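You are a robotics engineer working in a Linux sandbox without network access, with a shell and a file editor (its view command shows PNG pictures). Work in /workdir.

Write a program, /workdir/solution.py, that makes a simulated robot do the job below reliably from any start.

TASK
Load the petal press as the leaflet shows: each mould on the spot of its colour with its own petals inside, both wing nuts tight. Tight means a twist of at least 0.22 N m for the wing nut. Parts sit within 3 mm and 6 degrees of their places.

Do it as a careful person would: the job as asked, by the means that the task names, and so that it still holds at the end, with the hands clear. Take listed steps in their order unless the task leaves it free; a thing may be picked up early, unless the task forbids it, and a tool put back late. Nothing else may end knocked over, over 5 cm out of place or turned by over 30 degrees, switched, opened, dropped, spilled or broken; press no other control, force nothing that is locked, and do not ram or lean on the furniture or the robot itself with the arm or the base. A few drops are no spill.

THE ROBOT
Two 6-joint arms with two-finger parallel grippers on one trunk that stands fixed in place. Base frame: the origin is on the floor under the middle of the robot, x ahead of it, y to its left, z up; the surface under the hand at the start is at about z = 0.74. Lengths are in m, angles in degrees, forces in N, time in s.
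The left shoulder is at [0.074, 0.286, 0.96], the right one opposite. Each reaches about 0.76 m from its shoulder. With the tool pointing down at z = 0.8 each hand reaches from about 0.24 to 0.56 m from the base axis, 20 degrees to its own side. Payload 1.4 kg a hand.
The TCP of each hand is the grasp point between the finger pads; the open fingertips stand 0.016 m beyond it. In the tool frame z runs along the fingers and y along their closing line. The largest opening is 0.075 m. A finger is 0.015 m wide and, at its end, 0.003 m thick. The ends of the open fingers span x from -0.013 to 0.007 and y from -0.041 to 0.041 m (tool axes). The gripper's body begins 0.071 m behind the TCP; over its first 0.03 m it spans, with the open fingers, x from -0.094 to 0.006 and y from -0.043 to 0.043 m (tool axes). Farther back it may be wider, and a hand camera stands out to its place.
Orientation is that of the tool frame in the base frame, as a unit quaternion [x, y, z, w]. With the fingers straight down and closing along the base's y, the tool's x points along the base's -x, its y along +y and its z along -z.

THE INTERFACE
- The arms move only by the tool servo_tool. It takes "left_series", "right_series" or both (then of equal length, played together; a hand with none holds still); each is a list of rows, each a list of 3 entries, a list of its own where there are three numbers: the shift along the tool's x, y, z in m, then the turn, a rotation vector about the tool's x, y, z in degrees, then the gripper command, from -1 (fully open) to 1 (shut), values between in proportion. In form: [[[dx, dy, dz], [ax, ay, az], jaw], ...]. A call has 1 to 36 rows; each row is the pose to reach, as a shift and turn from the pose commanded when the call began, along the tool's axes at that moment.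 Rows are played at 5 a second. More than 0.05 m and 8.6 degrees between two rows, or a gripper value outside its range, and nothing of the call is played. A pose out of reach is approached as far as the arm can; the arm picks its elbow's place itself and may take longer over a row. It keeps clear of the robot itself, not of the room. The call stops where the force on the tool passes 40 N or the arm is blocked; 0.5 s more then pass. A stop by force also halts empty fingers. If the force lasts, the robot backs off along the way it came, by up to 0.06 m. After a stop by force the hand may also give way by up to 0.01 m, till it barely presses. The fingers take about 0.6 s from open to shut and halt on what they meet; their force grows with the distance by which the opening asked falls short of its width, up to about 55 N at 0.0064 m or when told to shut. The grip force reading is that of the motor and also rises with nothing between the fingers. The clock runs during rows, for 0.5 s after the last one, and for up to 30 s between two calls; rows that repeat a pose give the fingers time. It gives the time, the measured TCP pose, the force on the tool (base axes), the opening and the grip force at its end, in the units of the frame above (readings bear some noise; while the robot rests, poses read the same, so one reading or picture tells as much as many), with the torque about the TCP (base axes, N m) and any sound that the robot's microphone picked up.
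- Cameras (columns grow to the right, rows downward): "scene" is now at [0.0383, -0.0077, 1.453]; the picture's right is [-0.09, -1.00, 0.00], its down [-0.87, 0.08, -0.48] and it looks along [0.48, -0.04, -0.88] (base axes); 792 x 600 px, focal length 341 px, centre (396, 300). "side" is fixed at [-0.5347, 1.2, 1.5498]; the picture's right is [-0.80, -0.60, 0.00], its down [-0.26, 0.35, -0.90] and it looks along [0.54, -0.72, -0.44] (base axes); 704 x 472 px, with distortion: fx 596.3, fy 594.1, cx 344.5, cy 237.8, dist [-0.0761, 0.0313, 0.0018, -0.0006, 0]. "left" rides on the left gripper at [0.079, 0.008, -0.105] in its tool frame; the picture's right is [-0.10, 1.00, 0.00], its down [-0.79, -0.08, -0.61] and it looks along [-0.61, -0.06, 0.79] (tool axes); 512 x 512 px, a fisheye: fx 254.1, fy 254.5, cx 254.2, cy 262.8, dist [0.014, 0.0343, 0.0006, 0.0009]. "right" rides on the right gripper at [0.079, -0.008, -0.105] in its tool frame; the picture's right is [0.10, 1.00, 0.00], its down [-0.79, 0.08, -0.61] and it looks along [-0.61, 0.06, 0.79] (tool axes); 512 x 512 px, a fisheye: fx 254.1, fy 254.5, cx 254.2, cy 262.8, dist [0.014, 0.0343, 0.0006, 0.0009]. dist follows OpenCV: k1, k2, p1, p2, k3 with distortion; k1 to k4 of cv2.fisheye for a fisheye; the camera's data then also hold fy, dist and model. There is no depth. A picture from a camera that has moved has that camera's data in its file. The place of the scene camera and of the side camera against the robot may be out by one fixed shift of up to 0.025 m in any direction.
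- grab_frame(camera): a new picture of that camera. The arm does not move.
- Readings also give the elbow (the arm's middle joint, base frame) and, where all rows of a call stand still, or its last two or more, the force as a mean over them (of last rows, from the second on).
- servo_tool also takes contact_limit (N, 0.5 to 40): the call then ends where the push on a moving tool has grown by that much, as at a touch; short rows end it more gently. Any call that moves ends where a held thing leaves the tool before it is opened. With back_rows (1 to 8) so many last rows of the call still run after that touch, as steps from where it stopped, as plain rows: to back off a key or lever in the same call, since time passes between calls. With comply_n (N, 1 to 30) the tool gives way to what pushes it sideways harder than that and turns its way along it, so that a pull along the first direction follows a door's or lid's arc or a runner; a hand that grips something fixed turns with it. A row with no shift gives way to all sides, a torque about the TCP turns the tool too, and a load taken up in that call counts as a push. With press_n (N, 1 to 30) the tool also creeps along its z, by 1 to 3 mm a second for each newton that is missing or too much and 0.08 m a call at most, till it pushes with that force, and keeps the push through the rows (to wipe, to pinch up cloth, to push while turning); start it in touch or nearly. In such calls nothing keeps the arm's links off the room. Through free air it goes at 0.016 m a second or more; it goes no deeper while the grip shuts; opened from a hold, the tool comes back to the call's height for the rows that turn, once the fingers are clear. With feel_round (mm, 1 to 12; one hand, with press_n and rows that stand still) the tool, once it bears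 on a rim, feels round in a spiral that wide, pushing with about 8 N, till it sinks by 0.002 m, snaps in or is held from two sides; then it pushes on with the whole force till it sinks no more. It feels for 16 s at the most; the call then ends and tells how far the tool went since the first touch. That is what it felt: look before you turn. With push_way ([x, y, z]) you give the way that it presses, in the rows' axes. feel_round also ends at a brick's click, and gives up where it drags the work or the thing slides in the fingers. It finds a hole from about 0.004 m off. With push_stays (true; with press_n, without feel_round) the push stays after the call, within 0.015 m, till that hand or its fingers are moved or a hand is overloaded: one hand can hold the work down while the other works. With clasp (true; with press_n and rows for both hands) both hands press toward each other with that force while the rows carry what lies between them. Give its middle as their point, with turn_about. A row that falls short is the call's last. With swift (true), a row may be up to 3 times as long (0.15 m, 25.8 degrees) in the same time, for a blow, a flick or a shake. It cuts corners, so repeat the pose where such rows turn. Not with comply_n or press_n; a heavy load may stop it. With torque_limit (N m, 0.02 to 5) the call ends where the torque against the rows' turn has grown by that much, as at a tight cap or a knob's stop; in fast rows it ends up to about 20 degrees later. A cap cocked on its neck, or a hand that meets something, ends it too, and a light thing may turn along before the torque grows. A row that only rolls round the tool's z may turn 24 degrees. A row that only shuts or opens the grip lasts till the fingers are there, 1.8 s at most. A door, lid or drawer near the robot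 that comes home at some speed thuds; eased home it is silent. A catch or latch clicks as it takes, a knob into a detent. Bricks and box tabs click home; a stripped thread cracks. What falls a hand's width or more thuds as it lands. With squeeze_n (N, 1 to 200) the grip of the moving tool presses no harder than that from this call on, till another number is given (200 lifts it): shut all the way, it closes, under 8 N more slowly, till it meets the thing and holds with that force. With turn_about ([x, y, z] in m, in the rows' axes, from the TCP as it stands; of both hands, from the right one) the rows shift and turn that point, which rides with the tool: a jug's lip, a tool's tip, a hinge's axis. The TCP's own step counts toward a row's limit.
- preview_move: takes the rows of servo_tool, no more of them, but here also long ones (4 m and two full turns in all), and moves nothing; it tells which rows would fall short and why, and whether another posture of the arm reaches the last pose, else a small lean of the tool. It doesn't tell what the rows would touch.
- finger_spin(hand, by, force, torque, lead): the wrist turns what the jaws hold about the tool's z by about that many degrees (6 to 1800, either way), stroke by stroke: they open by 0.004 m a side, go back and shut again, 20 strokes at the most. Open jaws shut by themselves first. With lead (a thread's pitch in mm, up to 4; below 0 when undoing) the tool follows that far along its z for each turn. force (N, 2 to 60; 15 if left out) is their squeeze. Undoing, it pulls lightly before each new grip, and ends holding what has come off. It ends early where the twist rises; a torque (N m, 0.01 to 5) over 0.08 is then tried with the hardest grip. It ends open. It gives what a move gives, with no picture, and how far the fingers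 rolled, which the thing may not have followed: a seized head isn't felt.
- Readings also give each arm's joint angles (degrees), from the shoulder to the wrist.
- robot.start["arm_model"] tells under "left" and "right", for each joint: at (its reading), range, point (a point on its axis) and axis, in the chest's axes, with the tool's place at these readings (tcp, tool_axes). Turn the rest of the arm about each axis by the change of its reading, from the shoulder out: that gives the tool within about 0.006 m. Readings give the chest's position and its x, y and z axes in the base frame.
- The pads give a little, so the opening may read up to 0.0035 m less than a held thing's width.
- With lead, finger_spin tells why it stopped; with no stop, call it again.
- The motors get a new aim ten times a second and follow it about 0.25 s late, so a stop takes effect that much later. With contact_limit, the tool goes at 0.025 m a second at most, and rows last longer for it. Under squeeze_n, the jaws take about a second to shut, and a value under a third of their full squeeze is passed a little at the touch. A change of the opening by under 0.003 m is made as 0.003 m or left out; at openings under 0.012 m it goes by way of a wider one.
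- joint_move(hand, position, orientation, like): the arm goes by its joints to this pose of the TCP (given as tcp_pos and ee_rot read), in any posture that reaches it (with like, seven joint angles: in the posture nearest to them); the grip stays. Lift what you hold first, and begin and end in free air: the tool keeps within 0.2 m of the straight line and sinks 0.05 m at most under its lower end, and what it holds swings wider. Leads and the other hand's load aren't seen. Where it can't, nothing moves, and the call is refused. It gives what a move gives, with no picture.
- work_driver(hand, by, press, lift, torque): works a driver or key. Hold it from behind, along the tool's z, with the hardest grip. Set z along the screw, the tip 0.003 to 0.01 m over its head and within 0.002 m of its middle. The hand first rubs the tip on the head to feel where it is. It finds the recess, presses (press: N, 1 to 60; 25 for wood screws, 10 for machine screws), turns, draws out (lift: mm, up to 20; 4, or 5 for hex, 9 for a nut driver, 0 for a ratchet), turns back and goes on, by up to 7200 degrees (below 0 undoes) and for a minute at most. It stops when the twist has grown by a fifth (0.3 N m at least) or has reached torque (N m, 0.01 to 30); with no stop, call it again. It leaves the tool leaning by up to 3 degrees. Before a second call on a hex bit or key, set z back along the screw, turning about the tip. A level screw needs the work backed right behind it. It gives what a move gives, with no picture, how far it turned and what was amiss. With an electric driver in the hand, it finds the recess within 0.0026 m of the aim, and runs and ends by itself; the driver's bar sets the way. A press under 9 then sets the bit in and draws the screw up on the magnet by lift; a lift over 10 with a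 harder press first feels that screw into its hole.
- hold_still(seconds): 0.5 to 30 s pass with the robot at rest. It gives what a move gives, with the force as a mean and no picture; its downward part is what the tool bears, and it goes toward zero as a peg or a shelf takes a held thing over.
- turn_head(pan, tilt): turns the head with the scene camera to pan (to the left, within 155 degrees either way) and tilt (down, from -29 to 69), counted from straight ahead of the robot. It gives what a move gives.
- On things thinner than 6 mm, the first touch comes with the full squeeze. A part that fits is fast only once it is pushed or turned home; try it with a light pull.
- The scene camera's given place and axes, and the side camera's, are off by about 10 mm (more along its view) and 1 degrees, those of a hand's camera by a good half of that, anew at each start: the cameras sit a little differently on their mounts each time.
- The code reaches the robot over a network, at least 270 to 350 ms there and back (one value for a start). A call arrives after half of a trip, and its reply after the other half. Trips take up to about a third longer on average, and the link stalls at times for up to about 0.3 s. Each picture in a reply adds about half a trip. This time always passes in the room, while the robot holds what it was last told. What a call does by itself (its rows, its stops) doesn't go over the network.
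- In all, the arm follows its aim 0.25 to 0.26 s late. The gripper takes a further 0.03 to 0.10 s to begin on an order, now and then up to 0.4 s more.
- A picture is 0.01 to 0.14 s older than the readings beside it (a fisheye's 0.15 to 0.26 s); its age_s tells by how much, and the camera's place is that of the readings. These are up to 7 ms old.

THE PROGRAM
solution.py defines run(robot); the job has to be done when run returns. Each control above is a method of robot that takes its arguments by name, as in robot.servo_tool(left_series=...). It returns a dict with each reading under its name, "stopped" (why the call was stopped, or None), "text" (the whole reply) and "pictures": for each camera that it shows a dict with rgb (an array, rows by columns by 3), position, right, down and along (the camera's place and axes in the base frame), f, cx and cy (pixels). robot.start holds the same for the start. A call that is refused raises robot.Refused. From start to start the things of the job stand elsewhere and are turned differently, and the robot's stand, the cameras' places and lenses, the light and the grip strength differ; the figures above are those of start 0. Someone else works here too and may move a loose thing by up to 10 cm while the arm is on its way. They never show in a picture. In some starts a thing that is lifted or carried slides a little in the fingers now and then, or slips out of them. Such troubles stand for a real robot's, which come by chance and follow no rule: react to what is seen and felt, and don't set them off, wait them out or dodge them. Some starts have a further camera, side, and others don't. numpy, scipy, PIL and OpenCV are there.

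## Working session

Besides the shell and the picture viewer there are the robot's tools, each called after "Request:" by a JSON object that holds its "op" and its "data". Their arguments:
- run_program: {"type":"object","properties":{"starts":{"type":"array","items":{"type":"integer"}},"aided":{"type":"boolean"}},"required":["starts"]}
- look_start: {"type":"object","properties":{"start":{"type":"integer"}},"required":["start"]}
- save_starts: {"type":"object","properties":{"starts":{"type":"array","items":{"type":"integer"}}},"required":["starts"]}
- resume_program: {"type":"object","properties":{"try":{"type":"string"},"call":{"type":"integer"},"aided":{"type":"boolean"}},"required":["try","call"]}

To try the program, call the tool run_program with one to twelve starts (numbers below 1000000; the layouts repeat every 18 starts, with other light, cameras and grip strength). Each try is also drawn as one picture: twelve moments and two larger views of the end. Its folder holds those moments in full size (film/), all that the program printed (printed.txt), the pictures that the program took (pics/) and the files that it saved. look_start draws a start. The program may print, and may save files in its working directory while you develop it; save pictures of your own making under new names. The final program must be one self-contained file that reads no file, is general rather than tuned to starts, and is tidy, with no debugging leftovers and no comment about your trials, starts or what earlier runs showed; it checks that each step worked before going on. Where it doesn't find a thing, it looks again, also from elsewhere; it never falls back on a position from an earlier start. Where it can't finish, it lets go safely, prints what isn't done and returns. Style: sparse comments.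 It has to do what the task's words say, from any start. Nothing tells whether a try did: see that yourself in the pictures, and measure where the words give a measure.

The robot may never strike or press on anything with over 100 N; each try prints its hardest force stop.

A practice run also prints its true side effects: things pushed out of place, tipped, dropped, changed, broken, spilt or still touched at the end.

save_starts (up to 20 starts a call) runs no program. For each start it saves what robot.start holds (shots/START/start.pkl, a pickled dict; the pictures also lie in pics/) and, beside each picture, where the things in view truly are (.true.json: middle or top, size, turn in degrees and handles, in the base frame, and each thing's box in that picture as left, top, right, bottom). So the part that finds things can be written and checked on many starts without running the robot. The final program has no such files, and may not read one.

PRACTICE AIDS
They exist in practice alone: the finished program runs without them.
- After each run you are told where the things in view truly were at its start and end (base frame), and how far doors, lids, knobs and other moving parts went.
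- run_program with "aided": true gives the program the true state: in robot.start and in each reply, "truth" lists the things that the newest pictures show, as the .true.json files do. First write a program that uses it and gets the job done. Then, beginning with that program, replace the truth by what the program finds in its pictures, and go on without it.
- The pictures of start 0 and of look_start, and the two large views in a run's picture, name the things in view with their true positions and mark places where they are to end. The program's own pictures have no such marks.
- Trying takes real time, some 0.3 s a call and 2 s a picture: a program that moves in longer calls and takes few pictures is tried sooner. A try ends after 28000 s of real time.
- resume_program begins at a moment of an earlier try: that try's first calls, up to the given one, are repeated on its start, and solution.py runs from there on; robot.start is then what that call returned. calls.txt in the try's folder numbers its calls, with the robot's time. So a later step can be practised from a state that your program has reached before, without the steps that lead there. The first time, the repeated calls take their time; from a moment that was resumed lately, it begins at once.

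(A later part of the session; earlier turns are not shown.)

```bash
cd /workdir && ls && wc -l src/*.py && cat build.sh && cat src/job.py
```

```text
a.png
a1.png
a2.png
a3.png
an1.py
an10.py
an11.py
an12.py
an13.py
an14.py
an15.py
an16.py
an17.py
an18.py
an19.py
an2.py
an20.py
an21.py
an22.py
an23.py
an24.py
an25.py
an26.py
an27.py
an28.py
an29.py
an3.py
an30.py
an31.py
an32.py
an33.py
an34.py
an35.py
an4.py
an5.py
an6.py
an7.py
an8.py
an9.py
b.png
build.sh
c.png
cases_petal.pkl
cases_sleeve.pkl
dev.py
ed.py
idx.py
kinerr.pkl
last.ed
lay.py
layouts.pkl
lv.py
m1.png
m1.txt
m2.txt
mock.py
mont.py
mounts.pkl
o1.txt
o2.txt
off.py
par.pkl
par0.pkl
parA.pkl
pics
raw.pkl
res.pkl
res0.pkl
resA.pkl
rest.pkl
rp.pkl
rp.py
runs
shots
sm.py
solution.py
src
src_009
src_010
src_old
start0
sumstarts.py
t1.py
t2.py
t3.py
t4.py
   176 src/arm.py
   204 src/bench.py
    38 src/cam.py
     2 src/devhead.py
    32 src/devtail.py
   167 src/find.py
   414 src/job.py
   171 src/kin.py
   106 src/parts.py
   234 src/plan.py
    45 src/probe1.py
    66 src/probe2.py
    34 src/probe3.py
    45 src/probe4.py
    96 src/shape.py
    19 src/snap.py
   221 src/view.py
   169 src/world.py
   108 src/x1.py
    10 src/x2.py
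     1 src/x3.py
  2358 total
#!/bin/bash
cd /workdir/src
M="kin.py cam.py shape.py view.py parts.py world.py find.py arm.py bench.py plan.py job.py"
cat devhead.py $M snap.py devtail.py "$@" > ../solution.py
python -c "import ast;ast.parse(open('/workdir/solution.py').read())"


# ---------------------------------------------------------------- the job

SQUEEZE = {"petal": 6, "lower": 40, "lid": 40}
# How far a part is aimed below where it engages, and how far it has to sink then to count as entered, in mm.
PECKS = {"lower": [(7, 2.3)], "petal": [(3, 0.5)], "lid": [(8, 4.2)], "nut": [(7, 3.5)]}
DEEP_PECKS = [(10, 4.5), (18, 12)]
BEARING, TIGHT = 0.24, 0.48
STEP, CLUTCH, LIMIT = 16, 22, {}


class Job:
    PATIENCE = 9

    def __init__(self, robot):
        self.robot, self.bench = robot, Bench(robot)
        b = self.bench
        self.base, self.world = b.base, b.world
        self.stages = [b.lowers, b.petals, b.lids, b.sleeves, [b.bar], b.washers, b.nuts]
        self.tight, self.failures = set(), []

    # ------------------------------------------------------------ where things belong

    def free_seats(self, body, stage):
        """The places for a part, in the axes of the press."""
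        if body.kind in ("lower", "petal", "lid"):
            xs = [PITCH * (stage.index(body) - 1.5)]
        else:
            xs = [0] if body.kind == "bar" else [-STUD, STUD]
        seats = [flat(x * MM, HOLLOW.get(body.paint, 0) * MM, (PLATE + SEAT[body.kind]) * MM) for x in xs]
        return [T for T in seats if all(b.seat is None or abs(b.seat - T)[0, 3] > 0.01 for b in stage)]

    def offset(self, body, seat):
        return untwist(inv(self.base.pose() @ seat) @ body.pose())

    def height(self, body, seat):
        """The highest point of a part's foot over its seat."""
        foot = body.shape.corners[body.shape.corners[:, 2] == 0] * 0.8 * (body.kind in ("lower", "lid", "bar"))
        return apply(inv(self.base.pose() @ seat) @ body.pose(), foot)[:, 2].max()

    # ------------------------------------------------------------ moving about

    def park(self, arm):
        if not arm.parked:
            arm.play(route(self.bench, arm, arm.pose(q=arm.ready)) + [arm.rest])
            arm.parked = True

    def go(self, arm, T, opening=None):
        self.park(arm.other)
        if opening is not None:
            arm.opening = min(opening, arm.WIDE)
        arm.settle(route(self.bench, arm, T))

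    def clearance(self, arm, body, T, width, spares):
        """The opening that keeps the fingers farthest from both the part and its neighbours, and that distance."""
        openings = np.minimum(width + 2 * spares, arm.WIDE)
        gaps = Room(self.bench, [body]).hand(arm, np.array([raised(T, 2.5 * MM)] * len(spares)), openings)
        best = (np.minimum(gaps, spares) + 0.05 * spares).argmax()
        return openings[best], gaps[best]

    # ------------------------------------------------------------ taking a part

    def sight(self, arm, body):
        """Makes sure that a part still lies as planned."""
        planned = body.pose()
        self.bench.look(arm, body)
        change = min((untwist(inv(planned) @ T) for T in twins(body, body.pose())), key=lambda x: abs(x[5]))
        if not body.known or body.missed() or norm(change[:3]) > 8 * MM or norm(change[3:]) > 9 * DEG:
            raise Trouble(body.name + " is not as it was")
        body.move(planned @ twist(change))

    def approach(self, arm, body, grip):
        self.park(arm.other)
        arm.anchor(arm.goal)
        self.go(arm, raised(body.pose() @ grip.pose, 0.035), grip.width + 0.03)
        self.sight(arm, body)
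        T = body.pose() @ grip.pose
        opening, gap = self.clearance(arm, body, T, grip.width, np.arange(3, 11) * MM)
        if gap < -1.5 * MM or (self.bench.changed and not all(b.known for b in self.bench.parts)):
            raise Trouble("things have moved near " + body.name)
        arm.opening = opening
        arm.settle([arm.near(raised(T, body.shape.corners[:, 2].max() + (6 - TIP_HEIGHT[body.kind]) * MM), 0.0)])

    def grasp(self, arm, body, grip, squeeze):
        aim = np.zeros(6)
        for attempt in range(4):
            arm.glide(body.pose() @ grip.pose @ twist(aim), 3 * MM)
            self.sight(arm, body)
            off = untwist(inv(arm.pose()) @ body.pose() @ grip.pose)
            note("pick", body.name, "off", off[:3] / MM, off[3:] / DEG, "support", round(body.support, 2))
            if (abs(off) < sigmas(2, 1.2, 2.5, 2.5) * (1 + attempt ** 2 / 6)).all():
                break
            aim += 0.7 * np.clip(off, -sigmas(4, 3, 3, 3), sigmas(4, 3, 3, 3))
            arm.rise(6 * MM)
        else:
            raise Trouble("the fingers do not get round " + body.name)
        arm.jaws(0.0, squeeze_n=squeeze)
        note("width", arm.width / MM, grip.width / MM, arm.reply[arm.name + "_grip_force"])
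        if not grip.narrowest - 4.5 * MM < arm.width < grip.width + (6 if grip.rough else 2.5) * MM:
            body.sure = False
            self.world.loosen(body.at, sigmas(3, 0, 0, 3))
            raise Trouble("the grip on %s failed" % body.name)
        return off

    def gripped(self, arm, body, grip, off):
        """The closing fingers centre a part and square it up, as far as friction lets them."""
        off[[1, 3] + [5] * (body.kind not in ("petal", "nut"))] = 0
        squared = np.clip((grip.width - arm.width - MM) / (grip.width - grip.narrowest + 1e-6), 0, 1)
        G = grip.pose @ twist(squared * untwist(inv(grip.pose) @ grip.square))
        body.move(raised(arm.pose() @ twist(off) @ inv(G), 0.4 * MM))
        self.world.loosen(body.at, sigmas(0.9, 0.3, 0.7, 2 * (body.kind not in ROUND)) * (3.5 if grip.rough else 1))

    def taken(self, arm, body):
        arm.holding = body
        self.bench.look(arm)
        body.hang(arm)

    def pick(self, move):
        arm, body = move.arm, move.body
        body.move(move.start)
        self.world.loosen(body.at, sigmas(1, 0, 0, 0))
        self.approach(arm, body, move.grip)
        self.gripped(arm, body, move.grip, self.grasp(arm, body, move.grip, SQUEEZE.get(body.kind, 200)))
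        self.taken(arm, body)
        note("took", body.name, body.local[:3, 3] / MM, round(body.support, 2))
        arm.rise(0.02)

    def watch(self, arm):
        """Looks at the held part, which may have sagged in the fingers."""
        body, (x, y, _) = arm.holding, arm.pose()[:3, :3].T
        if arm.width < 8 * MM:
            raise Trouble(body.name + " has slipped out")
        pads = apply(arm.pose(), (0, 0, 12 * MM))
        body.doubt([MM * UP, 0.15 * MM * x, 0.1 * MM * y], [1.2 * DEG * y, 0.2 * DEG * x, 0.3 * DEG * UP], pads)
        view = self.bench.look(arm)
        if body.support < 0.5:
            note("regain", body.support)
            body.doubt([3 * MM * UP, 1.5 * MM * x], [5 * DEG * y, 2 * DEG * UP], pads)
            self.bench.follow(view, arm)

    # ------------------------------------------------------------ fitting a part

    def carried(self, body, seat, height):
        """The tool's pose that holds a part over a seat."""
        return raised(self.base.pose() @ seat, height) @ inv(body.local)

    def peck(self, arm, body, seat, aim, attempt):
        entry = ENTRY[body.kind] * MM
        for depth, enough in PECKS.get(body.kind, DEEP_PECKS):
            arm.glide(self.carried(body, aim, entry - depth * MM), 2 * MM, 0.0 if body.kind == "petal" else 1.5)
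            self.watch(arm)
            off, sunk = self.offset(body, seat), entry - self.height(body, seat) > enough * MM
            note("PECK", body.name, attempt, (entry - self.height(body, seat)) / MM, off[:3] / MM, off[3:] / DEG, round(body.support, 2), body.local[:3, 3] / MM)
            if body.kind == "petal":
                return (sunk or attempt > 1) and norm(off[:2]) < (0.9 + 0.15 * attempt) * MM and abs(off[5]) < 2.5 * DEG
            if not sunk or norm(off[:2]) > 4 * MM:
                return False
        return body.kind != "nut" or self.start_thread(arm, body, seat)

    def insert(self, arm, body, seat):
        """Comes down on the place again and again, a little aside each time, until the part goes in."""
        entry, learnt = ENTRY[body.kind] * MM, np.zeros(6)
        self.go(arm, self.carried(body, seat, entry + 14 * MM))
        self.watch(arm)
        note("held", body.name, self.offset(body, seat)[:3] / MM, round(body.support, 2), body.local[:3, 3] / MM)
        for attempt in range(10):
            if self.base.gone() or body.gone():
                break
            reach, way = 0.6 * MM * math.sqrt(max(0, attempt - 1)) * (body.kind != "petal"), 2.4 * attempt
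            aside = np.array([reach * math.cos(way), reach * math.sin(way), 0, 0, 0, 0])
            aim = seat @ twist(aside + learnt)
            arm.settle([arm.near(self.carried(body, aim, entry + 7 * MM), 0.0)])
            if not attempt:
                self.watch(arm)
            if self.peck(arm, body, seat, aim, attempt):
                return
            learnt += 0.5 * np.clip(aside - self.offset(body, seat), -sigmas(2, 0, 0, 1), sigmas(2, 0, 0, 1))
            self.world.loosen(self.base.at, sigmas(0.4, 0, 0, 0.15))
            arm.rise(max(entry + 5 * MM - self.offset(body, seat)[2], 4 * MM))
        raise Trouble(body.name + " does not go in")

    def release(self, arm, parent):
        body, arm.holding = arm.holding, None
        body.hang(parent)
        arm.jaws(self.clearance(arm, body, arm.pose(), arm.width, np.array([2, 3, 4.5, 6]) * MM)[0])

    def set_down(self, arm, body, T):
        self.go(arm, raised(T, 0.04) @ inv(body.local))
        self.watch(arm)
        arm.settle([arm.near(raised(T, 0.01) @ inv(body.local), 0.0)])
        arm.glide(raised(T, -1.5 * MM) @ inv(body.local), 3 * MM, 1.0)
        self.release(arm, None)
        x, y, _ = body.pose()[:3, 3]
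        body.put(flat(x, y, T[2, 3], yaw_of(body.pose())), sigmas(2, 0.05, 0.05, body.yaw_doubt(2)))
        arm.rise(0.03)
        self.bench.look(arm, body)

    def fit(self, arm, body, seat):
        if body.kind not in ("petal", "nut") and self.height(body, seat) > MM:
            arm.glide(self.carried(body, seat, -1.5 * MM), 4 * MM, 1.0)
        note("down", self.offset(body, seat)[:3] / MM)
        self.release(arm, self.base)
        self.world.loosen(body.at, sigmas(0.6, 1.5, 1.5, body.yaw_doubt(1)))
        arm.rise(0.03)
        self.verify(arm, body, seat)

    def verify(self, arm, body, seat):
        """What has gone down a stud is caught there; anything else has to look as good on its seat as off it."""
        if body.kind == "nut":
            seat = seat @ twist(self.offset(body, seat) * (0, 0, 1, 0, 0, 1))
        view = self.bench.picture(arm.name)
        self.bench.follow(view, arm)
        x, free = self.offset(body, seat), body.support
        sigma = sigmas(0.5, 1.5 if body.kind == "nut" else 0.5, 0.3, body.yaw_doubt(1.5 if body.kind == "nut" else 0.7))
        least = 0.25 if body.kind in (*ROUND, "nut") else max(0.45, body.support - 0.12)
        self.bench.confirm(view, arm, body, seat, sigma, least)
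        note("RESULT", body.name, True, body.seat is not None, x[:3] / MM, x[3:] / DEG, "support", free, body.support)
        if body.seat is None:
            body.sure = free > 0.6
            self.world.loosen(body.at, sigmas(1, 2, 3, body.yaw_doubt(1)))
            raise Trouble(body.name + " is not seated")

    def place(self, move):
        arm, body, seat = move.arm, move.body, inv(self.base.pose()) @ move.end
        self.pick(move)
        if not move.final:
            return self.set_down(arm, body, move.end)
        try:
            self.insert(arm, body, seat)
        except Trouble:
            if arm.width > 8 * MM and not self.threaded(body, seat):
                self.set_down(arm, body, move.start)
            raise
        self.fit(arm, body, seat)

    # ------------------------------------------------------------ the wing nuts

    def threaded(self, body, seat):
        return body.kind == "nut" and norm(self.offset(body, seat)[:2]) < 4 * MM and self.height(body, seat) < 9 * MM

    def start_thread(self, arm, nut, seat):
        """Turns the nut under a light push, then tries with a pull whether the thread has taken."""
        T, axis = arm.pose(), nut.pose()[:3, 3]
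        turn = arm.led([arm.near(turned(T, axis, -a * DEG), 0.0) for a in range(5, 61, 5)])
        arm.play([q + arm.strain(q, axis, 3) for q in turn])
        arm.play([arm.q - arm.bias + arm.strain(arm.q, axis, -force) for force in (0, 2, 4, 5, 5)])
        self.watch(arm)
        note("THREAD", self.height(nut, seat) / MM)
        return self.threaded(nut, seat)

    def nut_grip(self, nut, lean, high):
        """The grip, on the hub or else across the wings, that leaves the longest stroke."""
        slack = 10 * DEG
        lost = (high + slack - yaw_of(nut.pose())) % math.pi - slack
        if lost < 95 * DEG:
            return Grip(nut, lean, high - max(lost - slack, 0) - yaw_of(nut.pose()), HUB)
        return Grip(nut, lean, high - lost + math.pi / 2 - yaw_of(nut.pose()), WINGS)

    def swing(self, arm, T, axis, start, end, step=8 * DEG):
        angles = np.linspace(start, end, math.ceil(abs(end - start) / step - 1e-6) + 1)[1:]
        return [arm.near(turned(T, axis, a), 0.0) for a in angles]

    def stroke(self, arm, nut, room):
        """Turns the gripped nut on, and tells how far it went and whether it is tight."""
        T, axis, angle, bears = arm.pose(), nut.pose()[:3, 3], 0.0, False
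        while angle < room:
            before, angle = angle, min(room, angle + (2 if bears else STEP) * DEG)
            path = arm.led(self.swing(arm, T, axis, -before, -angle))
            try:
                arm.play(path, squeeze_n=200 if bears else CLUTCH, **({} if bears else LIMIT))
            except Trouble:
                note("LIMIT", -yaw_of(arm.pose() @ inv(T)) / DEG, arm.reply[arm.name + "_moment"])
                angle = -wrap(yaw_of(arm.pose() @ inv(T)) + 2) + 2
                bears = True
                continue
            torque = arm.reply[arm.name + "_moment"][2]
            note("twist", angle / DEG, -yaw_of(arm.pose() @ inv(T)) / DEG, (arm.goal + arm.bias - arm.q) / DEG, arm.reply[arm.name + "_moment"], arm.reply[arm.name + "_wrist_force"], arm.width / MM)
            if bears and abs(torque) > TIGHT:
                return angle, True
            bears = abs(torque) > BEARING
        return angle, False

    def tighten(self, nut):
        arm, lean, low, high = Planner(self.bench, nut, holds=[(0, 50)]).sweep()
        note("WRENCH", arm.name, lean / DEG, low / DEG, high / DEG)
        self.approach(arm, nut, self.nut_grip(nut, lean, high))
        for _ in range(40):
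            grip = self.nut_grip(nut, lean, high)
            self.grasp(arm, nut, grip, CLUTCH)
            heading = high - wrap(high - yaw_of(arm.pose() @ pose(DOWN)))
            angle, tight = self.stroke(arm, nut, heading - low)
            nut.local = nut.local @ flat(0, 0, -angle * 0.18 * MM, -angle)
            self.world.loosen(nut.at, sigmas(0.2, 0.3, 0.3, 12))
            self.world.loosen(self.base.at, sigmas(1, 0, 0, 1))
            arm.jaws(0.06)
            want = yaw_of(nut.pose())
            self.bench.look(arm)
            note("TWISTED", angle / DEG, tight, show(nut.local), "slip", wrap(yaw_of(nut.pose()) - want) / DEG, nut.support, show(self.base.pose()))
            if tight:
                self.tight.add(nut)
                return arm.rise(0.035)
            T = raised(nut.pose() @ self.nut_grip(nut, lean, high).pose, 5 * MM)
            back = wrap(yaw_of(T @ inv(arm.pose())) - 2) + 2
            arm.settle(self.swing(arm, T, nut.pose()[:3, 3], -back, 0))
        raise Trouble(nut.name + " does not get tight")

    # ------------------------------------------------------------ the whole job

    def recover(self):
        """Lets go and lifts the hands clear."""
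        for arm in self.bench.arms:
            if arm.parked:
                continue
            body = arm.holding
            if body and arm.width > 8 * MM:
                self.release(arm, None)
                self.world.loosen(body.at, sigmas(3, 4, 4, body.yaw_doubt(2)))
            elif body:
                body.forget()
                arm.holding = None
            elif arm.opening == 0 and arm.width > 3 * MM:
                arm.jaws(arm.width + 0.012)
            if arm.pose()[2, 3] < TABLE + 0.1:
                arm.rise(0.03)
            if arm.opening < 0.03:
                arm.jaws(0.05)
            self.bench.look(arm, body)

    def look_round(self, arm, stops):
        side, (x, y, _) = arm.chain.side, self.base.pose()[:3, 3]
        for dy, z, yaw, opening in stops:
            R = rot_axis(1, -10 * DEG) @ rot_axis(2, yaw * side) @ DOWN
            self.go(arm, pose(R, (x - 0.07, y + dy * side + 0.04, z)), opening)
            self.bench.look(arm)
            yield

    def search(self, wanted):
        """Looks with the head, and then with the hands, until these parts are found."""
        for arm in self.bench.arms:
            self.park(arm)
        self.bench.survey()
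        for arm in self.bench.arms[::-1]:
            tour = self.look_round(arm, [(dy, 0.95, yaw, arm.WIDE) for dy, yaw in ((0.2, 0.3), (0.4, -0.2), (0.3, 1.2), (0.1, -1.2))])
            while not all(b.known for b in wanted) and next(tour, True) is None:
                pass

    def prepare(self):
        """Finds the parts with the head, and learns each arm's errors from a few pictures."""
        for arm in self.bench.arms:
            arm.parked = arm.anchor(arm.rest)
            self.park(arm)
        for pan, tilt in ((0, 58), (-12, 52), (12, 64)):
            self.robot.turn_head(pan=pan, tilt=tilt)
            if self.bench.explore():
                break
        else:
            raise Trouble("the press is not to be seen")
        for arm in self.bench.arms[::-1]:
            list(self.look_round(arm, ((0.15, 0.92, 0.0, 0.075), (0.25, 0.88, 0.9, 0.0), (0.12, 0.87, -1.3, 0.04))))

    def next_move(self, stage, todo):
        moves = [Planner(self.bench, b, self.failures).plan(self.base.pose() @ seat) for b in todo if b.known
                 for seat in self.free_seats(b, stage)]
        moves = [m for m in moves if m.cost < np.inf]
        if not moves:
            self.bench.changed = True
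            raise Trouble("found no way to fit " + ", ".join(b.name for b in todo))
        move = min(moves, key=lambda m: 0.3 * m.cost + m.arm.parked - 3 * m.grip.cost * m.final
                   - 9 * (m.body.parent is self.base))
        note("PLAN", move.body.name, move.arm.name, round(move.grip.lean / DEG), move.grip.width / MM, round(move.cost, 1), move.final, show(move.start), show(move.end))
        return move

    def undone(self):
        return ([b.name + " is not fitted" for stage in self.stages for b in stage if b.seat is None]
                + [nut.name + " is not tight" for nut in self.bench.nuts if nut not in self.tight])

    def step(self):
        if self.bench.mapped is None:
            return self.prepare()
        for stage in self.stages:
            todo = [b for b in stage if b.seat is None]
            if todo and (self.bench.changed or not all(b.known for b in todo)):
                self.search(todo)
            if todo:
                self.failures.append(self.next_move(stage, todo))
                self.place(self.failures[-1])
                return self.failures.pop()
        self.tighten(next(nut for nut in self.bench.nuts[::-1] if nut not in self.tight))

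    def work(self):
        fewest, idle, upset = np.inf, 0, False
        while self.undone() and idle < self.PATIENCE:
            try:
                if upset:
                    self.recover()
                upset = False
                self.step()
            except (Trouble, self.robot.Refused) as trouble:
                print(trouble)
                upset = True
            idle = 0 if len(self.undone()) < fewest else idle + 1
            fewest = min(fewest, len(self.undone()))
        try:
            if upset:
                self.recover()
            self.search([])
        except (Trouble, self.robot.Refused) as trouble:
            print(trouble)
        print("Not done: " + "; ".join(self.undone()) if self.undone() else "The press is loaded and tight.")


def run(robot):
    Job(robot).work()
```

```bash
cd /workdir && cat src/bench.py src/arm.py
```

```text
# ---------------------------------------------------------------- looking

class Bench:
    def __init__(self, robot):
        self.robot, self.world = robot, World()
        self.arms = [Arm(self.world, robot, name) for name in ("left", "right")]
        self.arms[1].other, self.arms[0].other = self.arms
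        self.head = Body(self.world, "head camera")
        self.parts = []
        self.base = self.add("base", "base", base_shape(), "slate")
        self.lids = [self.add(c + " lid", "lid", lid_shape(c), c) for c in PAIRS]
        self.lowers = [self.add(c + " lower mould", "lower", lower_shape(c), c) for c in PAIRS]
        self.bar = self.add("clamp bar", "bar", bar_shape(), "beech")
        self.petals = [self.add(c + " petal stack", "petal", petal_shape(c), c) for c in PAIRS.values()]
        self.sleeves, self.washers, self.nuts = (
            [self.add("%s %d" % (kind, i), kind, shape, paint) for i in (1, 2)] for kind, shape, paint in (
                ("sleeve", ring_shape(8.85, HEIGHT["sleeve"], "black", 4.55).done(), "black"),
                ("washer", ring_shape(11.6, HEIGHT["washer"], "steel").done(), "steel"),
                ("nut", nut_shape(), "brass")))
        self.board = Body(self.world, "petal board", "board", board_shape())
        self.table = self.whole_table = self.from_edge = self.from_tall = self.wall = self.mapped = None
        self.changed = False

    def add(self, name, kind, shape, paint):
        self.parts.append(Body(self.world, name, kind, shape, paint))
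        return self.parts[-1]

    def picture(self, camera):
        return View(self.robot.grab_frame(camera=camera)["pictures"][camera])

    # ------------------------------------------------------------ the table

    def map_table(self, top):
        _, label, stats, _ = cv2.connectedComponentsWithStats(opened(top.like("wood") > 0.6, 4 * MM).astype(np.uint8))
        wood = label == 1 + stats[1:, cv2.CC_STAT_AREA].argmax()
        table = distance_from(distance_from(wood | top.covered(solids([self.base]))) > 0.065) > 0.063
        across = top.points[0, :, 1] - self.base.pose()[1, 3]
        self.table = table & (abs(across) < 0.59)
        ends = np.where(wood, top.points[..., 0], 0).max(0)
        back, slope = min((np.percentile((ends - s * across)[abs(across) < 0.6], 85), s) for s in span(0.2, 0.005))
        self.wall = np.array([-1, slope, 0, back - slope * self.base.pose()[1, 3]])

    def map_clutter(self, top):
        """Finds what is not bare table, and the feet of the leaflets that stand on it."""
        clutter = (top.like("wood") < 0.5) & (distance_from(top.covered(solids([*self.parts, self.board]))) > 6 * MM)
        self.from_edge = distance_from(opened(clutter, 4 * MM))
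        pale = (top.hue[2] > math.log(110)) & (top.hue[0] < 0.2) & (top.hue[1] < 0.3)
        ahead = top.points[..., 0] > self.base.pose()[0, 3] - 0.1
        foot = (~np.maximum.accumulate(opened(clutter & pale, 8 * MM) & ahead)).sum(0)
        foot = maximum_filter1d(minimum_filter1d(foot, 25), 25)
        flank = minimum_filter1d(maximum_filter1d(abs(np.roll(foot, 3) - np.roll(foot, -3)), 21), 23) > 5
        tall = (np.arange(CELLS[0])[:, None] >= foot) & ~flank
        self.from_tall = distance_from(tall) - np.cumsum(tall, 0) * CELL
        self.whole_table = np.maximum.accumulate(self.table) & ~tall & (top.points @ self.wall[:3] + self.wall[3] > 0)

    def on_map(self, P):
        """Where these points would be if the head camera had truly been where its first picture said."""
        P = apply(self.mapped @ inv(self.head.pose()), P * (1, 1, 0) + TABLE * UP) - self.mapped[:3, 3]
        return self.mapped[:3, 3] + P * (TABLE - self.mapped[2, 3]) / P[..., 2:]

    def place_board(self):
        stacks = [(b.pose(), x) for b, x in zip(self.petals, (-26, 78, -78, 26)) if b.known]
        if len(stacks) > 1:
            way, centre = np.polyfit([x * MM for _, x in stacks], [T[:2, 3] for T, _ in stacks], 1)
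            self.board.put(flat(*centre, TABLE, math.atan2(way[1], way[0])), sigmas(1.5, 0.05, 0.05, 1))

    def doubt_head(self):
        """All that the head has found shares the error of the head camera's place."""
        eye, own = self.head.pose()[:3, 3], self.head.link()[:, self.head.at]
        F = np.zeros((len(self.world.P), 6))
        F[self.head.at] = np.eye(6)
        for b in (*self.parts, self.board):
            if b.known:
                T = b.pose()
                shift, sight = lever(own, eye, T[:3, 3])[:3], T[:3, 3] - eye
                F[b.at[:3]] = T[:3, :3].T @ (shift - np.outer(sight / sight[2], shift[2]))
                F[b.at[5]] = own[5]
        self.world.P += F * sigmas(14, 18, 0.9, 0.9) ** 2 @ F.T
        self.mapped = self.head.pose()

    # ------------------------------------------------------------ finding parts

    def seek(self, top, body, least, screens=()):
        """Searches the free table, and also on top of other things near where the part was last seen."""
        others = [b for b in self.parts if b is not body and b.parent is not body]
        things = solids(others) + [(shape, node.pose()) for shape, node in screens]
        near = norm(top.points - top.moved(body.pose()[:3, 3], top.level)) < (0.06 if body.seat is None else 0)
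        area = (near | ~top.covered(things)) & ~top.covered(solids(b for b in others if b.shape is body.shape))
        floors = [TABLE + PEDESTAL * MM] * (body.kind == "petal")
        floors += [TABLE] * (self.mapped is not None or not floors)
        if body is not self.base:
            area &= self.whole_table if screens else self.table
        score, T = top.find(body, area, things, floors)
        note("seek", body.name, round(score, 2), None if T is None else show(T))
        if score < least:
            return False
        loose = 0.05 if T[2, 3] in floors else 3
        body.put(T, sigmas(2.5, loose, loose, body.yaw_doubt(3.5)))
        body.sure, body.seen = False, 0
        return True

    def explore(self):
        """Maps the table and the kit from the head's first picture."""
        view = self.picture("scene")
        top, ground = Top(view), Top(view, TABLE)
        if not self.seek(top, self.base, 0.55):
            return False
        self.head.put(view.pose, sigmas(0.01, 0.01, 0.001, 0.001))
        self.map_table(ground)
        for b in self.parts[1:]:
            self.seek(top, b, LEAST.get(b.kind, 0.55))
        self.track(view, self.head)
        self.place_board()
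        self.map_clutter(ground)
        self.doubt_head()
        return True

    def survey(self):
        """Looks with the head for all that is lost or has moved; the arms have to be out of the way."""
        view = self.picture("scene")
        self.track(view, self.head)
        top, self.changed = Top(view), False
        for b in self.parts[1:]:
            if b.missed() and b.parent is None:
                b.forget()
        if self.base.support < 0.6 and self.seek(top, self.base, 0.45):
            self.track(view, self.head)
        for b in sorted(self.parts[1:], key=lambda b: b.known):
            if not b.known or b.missed():
                self.seek(top, b, 0.72 if b.known else LEAST.get(b.kind, 0.55))

    # ------------------------------------------------------------ following parts

    def track(self, view, camera, fingers=(), screens=(), held=None):
        """Updates the world from one picture and tells whether the picture agreed with it."""
        eye = camera.pose()[:3, 3]
        for b in self.parts:
            b.seen = 0
        scale = {b: view.lens.f[0] / norm(b.pose()[:3, 3] - eye) for b in self.parts if b.known}
        bodies = [b for b in scale if camera is self.head or scale[b] > 550]
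        fixed = [b for b in bodies if b is not held]
        match = Match(self.world, view, camera, bodies, screens)
        if fingers:
            match.search(fingers, 3)
        if fixed:
            match.search(fixed, 8)
            match.fit([*fixed, *fingers], 7, (4, 3, 2.5, 2, 1.6, 1.3))
        for b in bodies:
            doubt = np.sqrt(self.world.P[b.at, b.at]) * np.repeat((1, b.shape.radius), 3)
            view.pose, hand = camera.pose(match.x), [(shape, node.pose(match.x)) for shape, node in screens]
            if not b.sure and scale[b] > 900 and in_view(view, b.shape, b.pose(match.x), hand) > 0.9:
                others = [(o.shape, o.pose(match.x)) for o in bodies if o is not b]
                fit, T = best_turn(view, b, b.pose(match.x), others + hand)
                if fit > 0.55:
                    b.local = b.local @ twist(match.x[b.at]) @ inv(b.pose(match.x)) @ T @ inv(twist(match.x[b.at]))
                    b.sure = scale[b] > 1300
            elif doubt.max() * scale[b] > 1:
                match.search([b], 3, rounds=3)
        agreed = match.fit([*bodies, *fingers], 2 if self.mapped is None else 4)
        if any(b.missed() for b in bodies):
            agreed = match.fit([b for b in (*bodies, *fingers) if not b.missed()])
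        note("track", camera.name, round(agreed, 2), "missed:", [(b.name, int(b.seen), round(float(b.support), 2)) for b in bodies if b.missed()])
        self.world.absorb(match.x, match.P)
        view.pose = camera.pose()
        for b in fixed:
            if b.seat is None:
                self.world.loosen(b.at, sigmas(0.08, 0.005, 0.005, 0.003 / b.shape.radius))
        return agreed > 0.5

    def follow(self, view, arm):
        return self.track(view, arm.camera, [] if arm.holding else arm.fingers, arm.screens, arm.holding)

    def look(self, arm, wanted=None):
        """Takes a picture with a hand, and notes what has been moved."""
        view = self.picture(arm.name)
        self.follow(view, arm)
        if self.base.seen > 150 and self.base.support < 0.5:
            self.world.loosen(self.base.at, sigmas(5, 0, 0, 3))
            self.follow(view, arm)
        gone = [b for b in self.parts if b is not arm.holding and (b.missed() if b is wanted else b.gone())]
        for b in gone:
            if b.seat is None and b is not self.base:
                b.forget()
        if not all(b.known for b in self.parts):
            top = Top(view)
            gone = set(gone) - {b for b in self.parts if not b.known and self.seek(top, b, 0.66, arm.screens)}
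        self.changed |= bool(gone)
        return view

    def confirm(self, view, arm, body, seat, sigma, least):
        """Takes a part as seated if the picture supports that well enough."""
        before = body.local, body.parent, body.known, self.world.P.copy()
        body.put(self.base.pose() @ seat, sigma, self.base)
        match = Match(self.world, view, arm.camera, [b for b in self.parts if b.known], arm.screens)
        match.search([body], 3)
        match.fit([body], 3)
        note("confirm", body.name, body.support, least, match.x[body.at] / sigma)
        if body.support > least and norm(match.x[body.at] / sigma) < 6:
            self.world.absorb(match.x, match.P)
            body.seat, body.sure = seat, True
        else:
            body.local, body.parent, body.known, self.world.P = before


# ---------------------------------------------------------------- the arms

class Trouble(Exception):
    """A step did not work out; the caller looks again and tries anew."""


class Arm:
    """Works in true poses: the differences from the motors' readings are learnt from the hand's pictures."""
    FRICTION = np.radians([0.22, 0.7, -0.55, 0.65, 0.55, 0.42])
    STIFFNESS = np.array([80, 80, 80, 10, 10, 10.0])
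    SHAKE = [a * (-1) ** i for i, a in enumerate(np.linspace(3, 1, 10))] + [0]
    OFFSET, PLAY, TOOL, ROOT, SAG = slice(0, 6), slice(6, 12), slice(12, 18), slice(18, 21), slice(21, 25)
    FINGERS = [(side, finger_shape(side), finger_shape(side, 1.0)) for side in (1, -1)]
    SKIN = np.array([2.1, 0.2, -4]) * MM
    PALM = palm_shape()
    WIDE = 0.075

    def __init__(self, world, robot, name):
        self.world, self.robot, self.name = world, robot, name
        self.chain = Chain(1 if name == "left" else -1)
        self.ready, self.rest = (np.radians([swing * self.chain.side, -5, 110, 75, 0, 0]) for swing in (0, 75))
        self.at = world.claim(self, 25)
        self.theta = np.zeros(25)
        world.reset(self.at, np.r_[np.radians([0.7, 0.9, 1.2, 2.4, 1.8, 1.6] + [0.13] * 6), sigmas(0.7, 1.2, 0.4, 0.4),
                                   0.012, 0.005, 0.005, np.radians([0.6, 0.8, 1, 0.4])])
        self.bias = np.zeros(6)
        self.opening, self.holding, self.parked, self.other = self.WIDE, None, False, None
        self.camera = Body(world, name + " camera")
        self.fingers = [Body(world, "finger", "finger", shape) for _, shape, _ in self.FINGERS]
        self.screens = [(f[2], finger) for f, finger in zip(self.FINGERS, self.fingers)] + [(self.PALM, self)]
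        self.q = self.goal = self.chain.joints(robot.start[name + "_joint angles"])
        self.read(robot.start)
        mount = inv(self.chain.fk(self.q)) @ camera_pose(robot.start["pictures"][name])
        self.camera.put(self.pose() @ mount, sigmas(4.5, 4.5, 0.4, 0.4), self)

    def errors(self, q, theta):
        fore = q[..., 1] + q[..., 2]
        load = np.stack([np.sin(q[..., 1]) + 0.75 * np.sin(fore) - 1.1, np.sin(fore) - 0.8,
                         np.sin(fore + q[..., 3]), np.sin(q[..., 4])], -1)
        error = np.zeros_like(q) + theta[self.OFFSET] + theta[self.PLAY]
        error[..., 1:5] += load * theta[self.SAG]
        return error

    def pose(self, x=None, q=None):
        theta = self.theta if x is None else self.theta + x[self.at]
        q = self.q if q is None else q
        return shifted(self.chain.fk(q + self.errors(q, theta)) @ twist(theta[self.TOOL]), theta[self.ROOT])

    def link(self):
        J, R = self.chain.jacobian(self.q + self.errors(self.q, self.theta)), self.pose()[:3, :3]
        own = J @ np.array([self.errors(self.q, e) for e in np.eye(25)]).T
        own[:, self.TOOL] = np.kron(np.eye(2), R)
        own[:3, self.ROOT] = np.eye(3)
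        L = np.zeros((6, len(self.world.P)))
        L[:, self.at] = own
        return L

    def absorb(self, x):
        self.theta += x[self.at]

    def solve(self, T):
        """The readings at which the tool truly has these poses, and their margin to the joints' limits."""
        q = self.chain.ik(shifted(T, -self.theta[self.ROOT]) @ inv(twist(self.theta[self.TOOL])))[0]
        q = q - self.errors(q - self.errors(q, self.theta), self.theta)
        return q, self.chain.margin(q)

    def near(self, T, margin=2 * DEG):
        """Joint angles for a pose, leant and drawn in as little as the arm's reach asks."""
        out = unit((T[:3, 3] - self.chain.root) * (1, 1, 0))
        steps = grid(np.radians(np.arange(-30, 42, 1.5)), np.arange(0, 0.2, 0.01))
        steps = steps[np.argsort(abs(steps[:, 0]) + 12 * steps[:, 1], kind="stable")]
        leans = Rotation.from_rotvec(steps[:, :1] * np.cross(out, UP)).as_matrix()
        q, room = self.solve(pose(leans @ T[:3, :3], T[:3, 3] - steps[:, 1:] * out))
        q[:, 5] = np.clip(q[:, 5], self.chain.LOW[5] + 1.01 * margin, self.chain.HIGH[5] - 1.01 * margin)
        fits = np.nonzero(self.chain.margin(q) >= margin)[0]
        if not len(fits):
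            raise Trouble("out of reach")
        return q[fits[0]]

    def read(self, reply):
        """Fuses the rounded readings of joints, tool and elbow into finer joint angles."""
        self.reply, name = reply, self.name
        q = self.chain.joints(reply[name + "_joint angles"])
        T, points, axes = self.chain.frames(q)
        J, elbow = self.chain.jacobian(q), np.zeros((3, 6))
        elbow[:, :2] = np.cross(axes[:2], points[2] - points[:2]).T
        turn = rotvec(Rotation.from_quat(reply[name + "_ee_rot"]).as_matrix() @ T[:3, :3].T)
        A = np.r_[np.eye(6) / 5, J[:3], J[3:] / 8, elbow / 2]
        b = np.r_[np.zeros(6), reply[name + "_tcp_pos"] - T[:3, 3], turn / 8, (reply[name + "_elbow"] - points[2]) / 2]
        q = q + np.linalg.lstsq(A, b, rcond=None)[0]
        travel, self.q = norm(q - self.q), q
        self.world.fade(self.at[self.PLAY], 0.7 * math.exp(-travel / 0.3), 0.13 * DEG)
        self.world.loosen(self.at[self.ROOT], 0.3 * MM * math.sqrt(travel))
        self.width = reply[name + "_width"]
        for (side, _, _), finger in zip(self.FINGERS, self.fingers):
            finger.put(self.pose() @ pose(p=self.SKIN + (0, side * self.width / 2, 0)), 1e-5 + np.eye(6)[1] * 1e-4, self)

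    def anchor(self, q):
        """A move by the joints, after which the commanded pose is known exactly."""
        T = self.chain.fk(q)
        try:
            reply = self.robot.joint_move(hand=self.name, position=T[:3, 3].tolist(),
                                          orientation=Rotation.from_matrix(T[:3, :3]).as_quat().tolist(),
                                          like=self.chain.reading(q))
        except self.robot.Refused:
            return False
        self.arrive(reply, q)
        return True

    def arrive(self, reply, goal):
        """After a stop, both arms are commanded to where they stand."""
        self.read(reply)
        self.goal = goal
        if reply["stopped"]:
            self.other.read(reply)
            self.goal, self.other.goal = self.q, self.other.q
            raise Trouble("the %s arm %s" % (self.name, reply["stopped"]))

    def play(self, path, pace=0.04, **options):
        """Runs through joint poses; an entry may be a (pose, opening) pair."""
        steps, last = [], self.goal
        for entry in path:
            q, self.opening = entry if isinstance(entry, tuple) else (entry, self.opening)
            for n in range(1, 500):
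                qs = np.linspace(last, q, n + 1)
                Ts = np.array([self.chain.fk(v) for v in qs])
                D = inv(Ts[:-1]) @ Ts[1:]
                if norm(D[:, :3, 3]).max() < pace and norm(rotvec(D[:, :3, :3])).max() < 8.3 * DEG:
                    break
            steps += [(v, T, self.opening) for v, T in zip(qs[1:], Ts[1:])]
            last = q
        self.parked = False
        for k in range(0, len(steps), 36):
            start, rows = inv(self.chain.fk(self.goal)), []
            for _, T, opening in steps[k:k + 36]:
                x = untwist(start @ T)
                rows.append([x[:3].tolist(), np.degrees(x[3:]).tolist(), float(np.clip(1 - 2 * opening / self.WIDE, -1, 1))])
            reply = self.robot.servo_tool(**{self.name + "_series": rows}, **options)
            self.arrive(reply, steps[k + len(rows) - 1][0])
            if "out of reach" in reply["text"]:
                self.anchor(self.q)

    def settle(self, path):
        """Ends a move by rocking the joints out of their friction, so that they come to rest where they should."""
        self.play([q - self.bias for q in path + [path[-1] + a * self.FRICTION for a in self.SHAKE]])
        note("rest", np.degrees(self.q - path[-1]), (self.pose() - self.pose(q=path[-1]))[:3, 3] / MM)
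        self.bias += 0.35 * np.clip(self.q - path[-1], -0.5 * DEG, 0.5 * DEG)

    def glide(self, T, step=6 * MM, press=0.0):
        """Straight up or down to a pose, with a push at the end if asked."""
        height = self.pose()[2, 3] - T[2, 3]
        heights = np.linspace(height, 0, int(abs(height) / step) + 3)[1:]
        path = self.led([self.near(raised(T, h), 0.0) for h in heights])
        self.play(path + [path[-1] + self.strain(path[-1], T[:3, 3], f) for f in np.linspace(0, press, 2 + int(press))])

    def rise(self, height):
        self.glide(raised(self.pose(), height))

    def jaws(self, opening, **options):
        """Opens or shuts the fingers with the arm slack where it stands."""
        self.play([self.q - self.bias] * 2 + [(self.q - self.bias, opening)] * 3, **options)

    def rates(self, q, point):
        """The twist of a point that rides on the tool, per unit of each joint."""
        return lever(self.chain.jacobian(q + self.errors(q, self.theta)), self.pose(q=q)[:3, 3], point)

    def strain(self, q, point, force, torque=0.0):
        """How far the soft joints have to be aimed beyond q to press down and to twist about the vertical."""
        return self.rates(q, point).T @ (0, 0, -force, 0, 0, torque) / self.STIFFNESS

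    def led(self, path):
        """Aims each joint ahead by its friction, so that a steady move follows the path."""
        speed = np.gradient(np.array([self.q, *path]), axis=0)[1:]
        return list(path + abs(self.FRICTION) * np.clip(speed / (0.08 * DEG), -1, 1) - self.bias)
```

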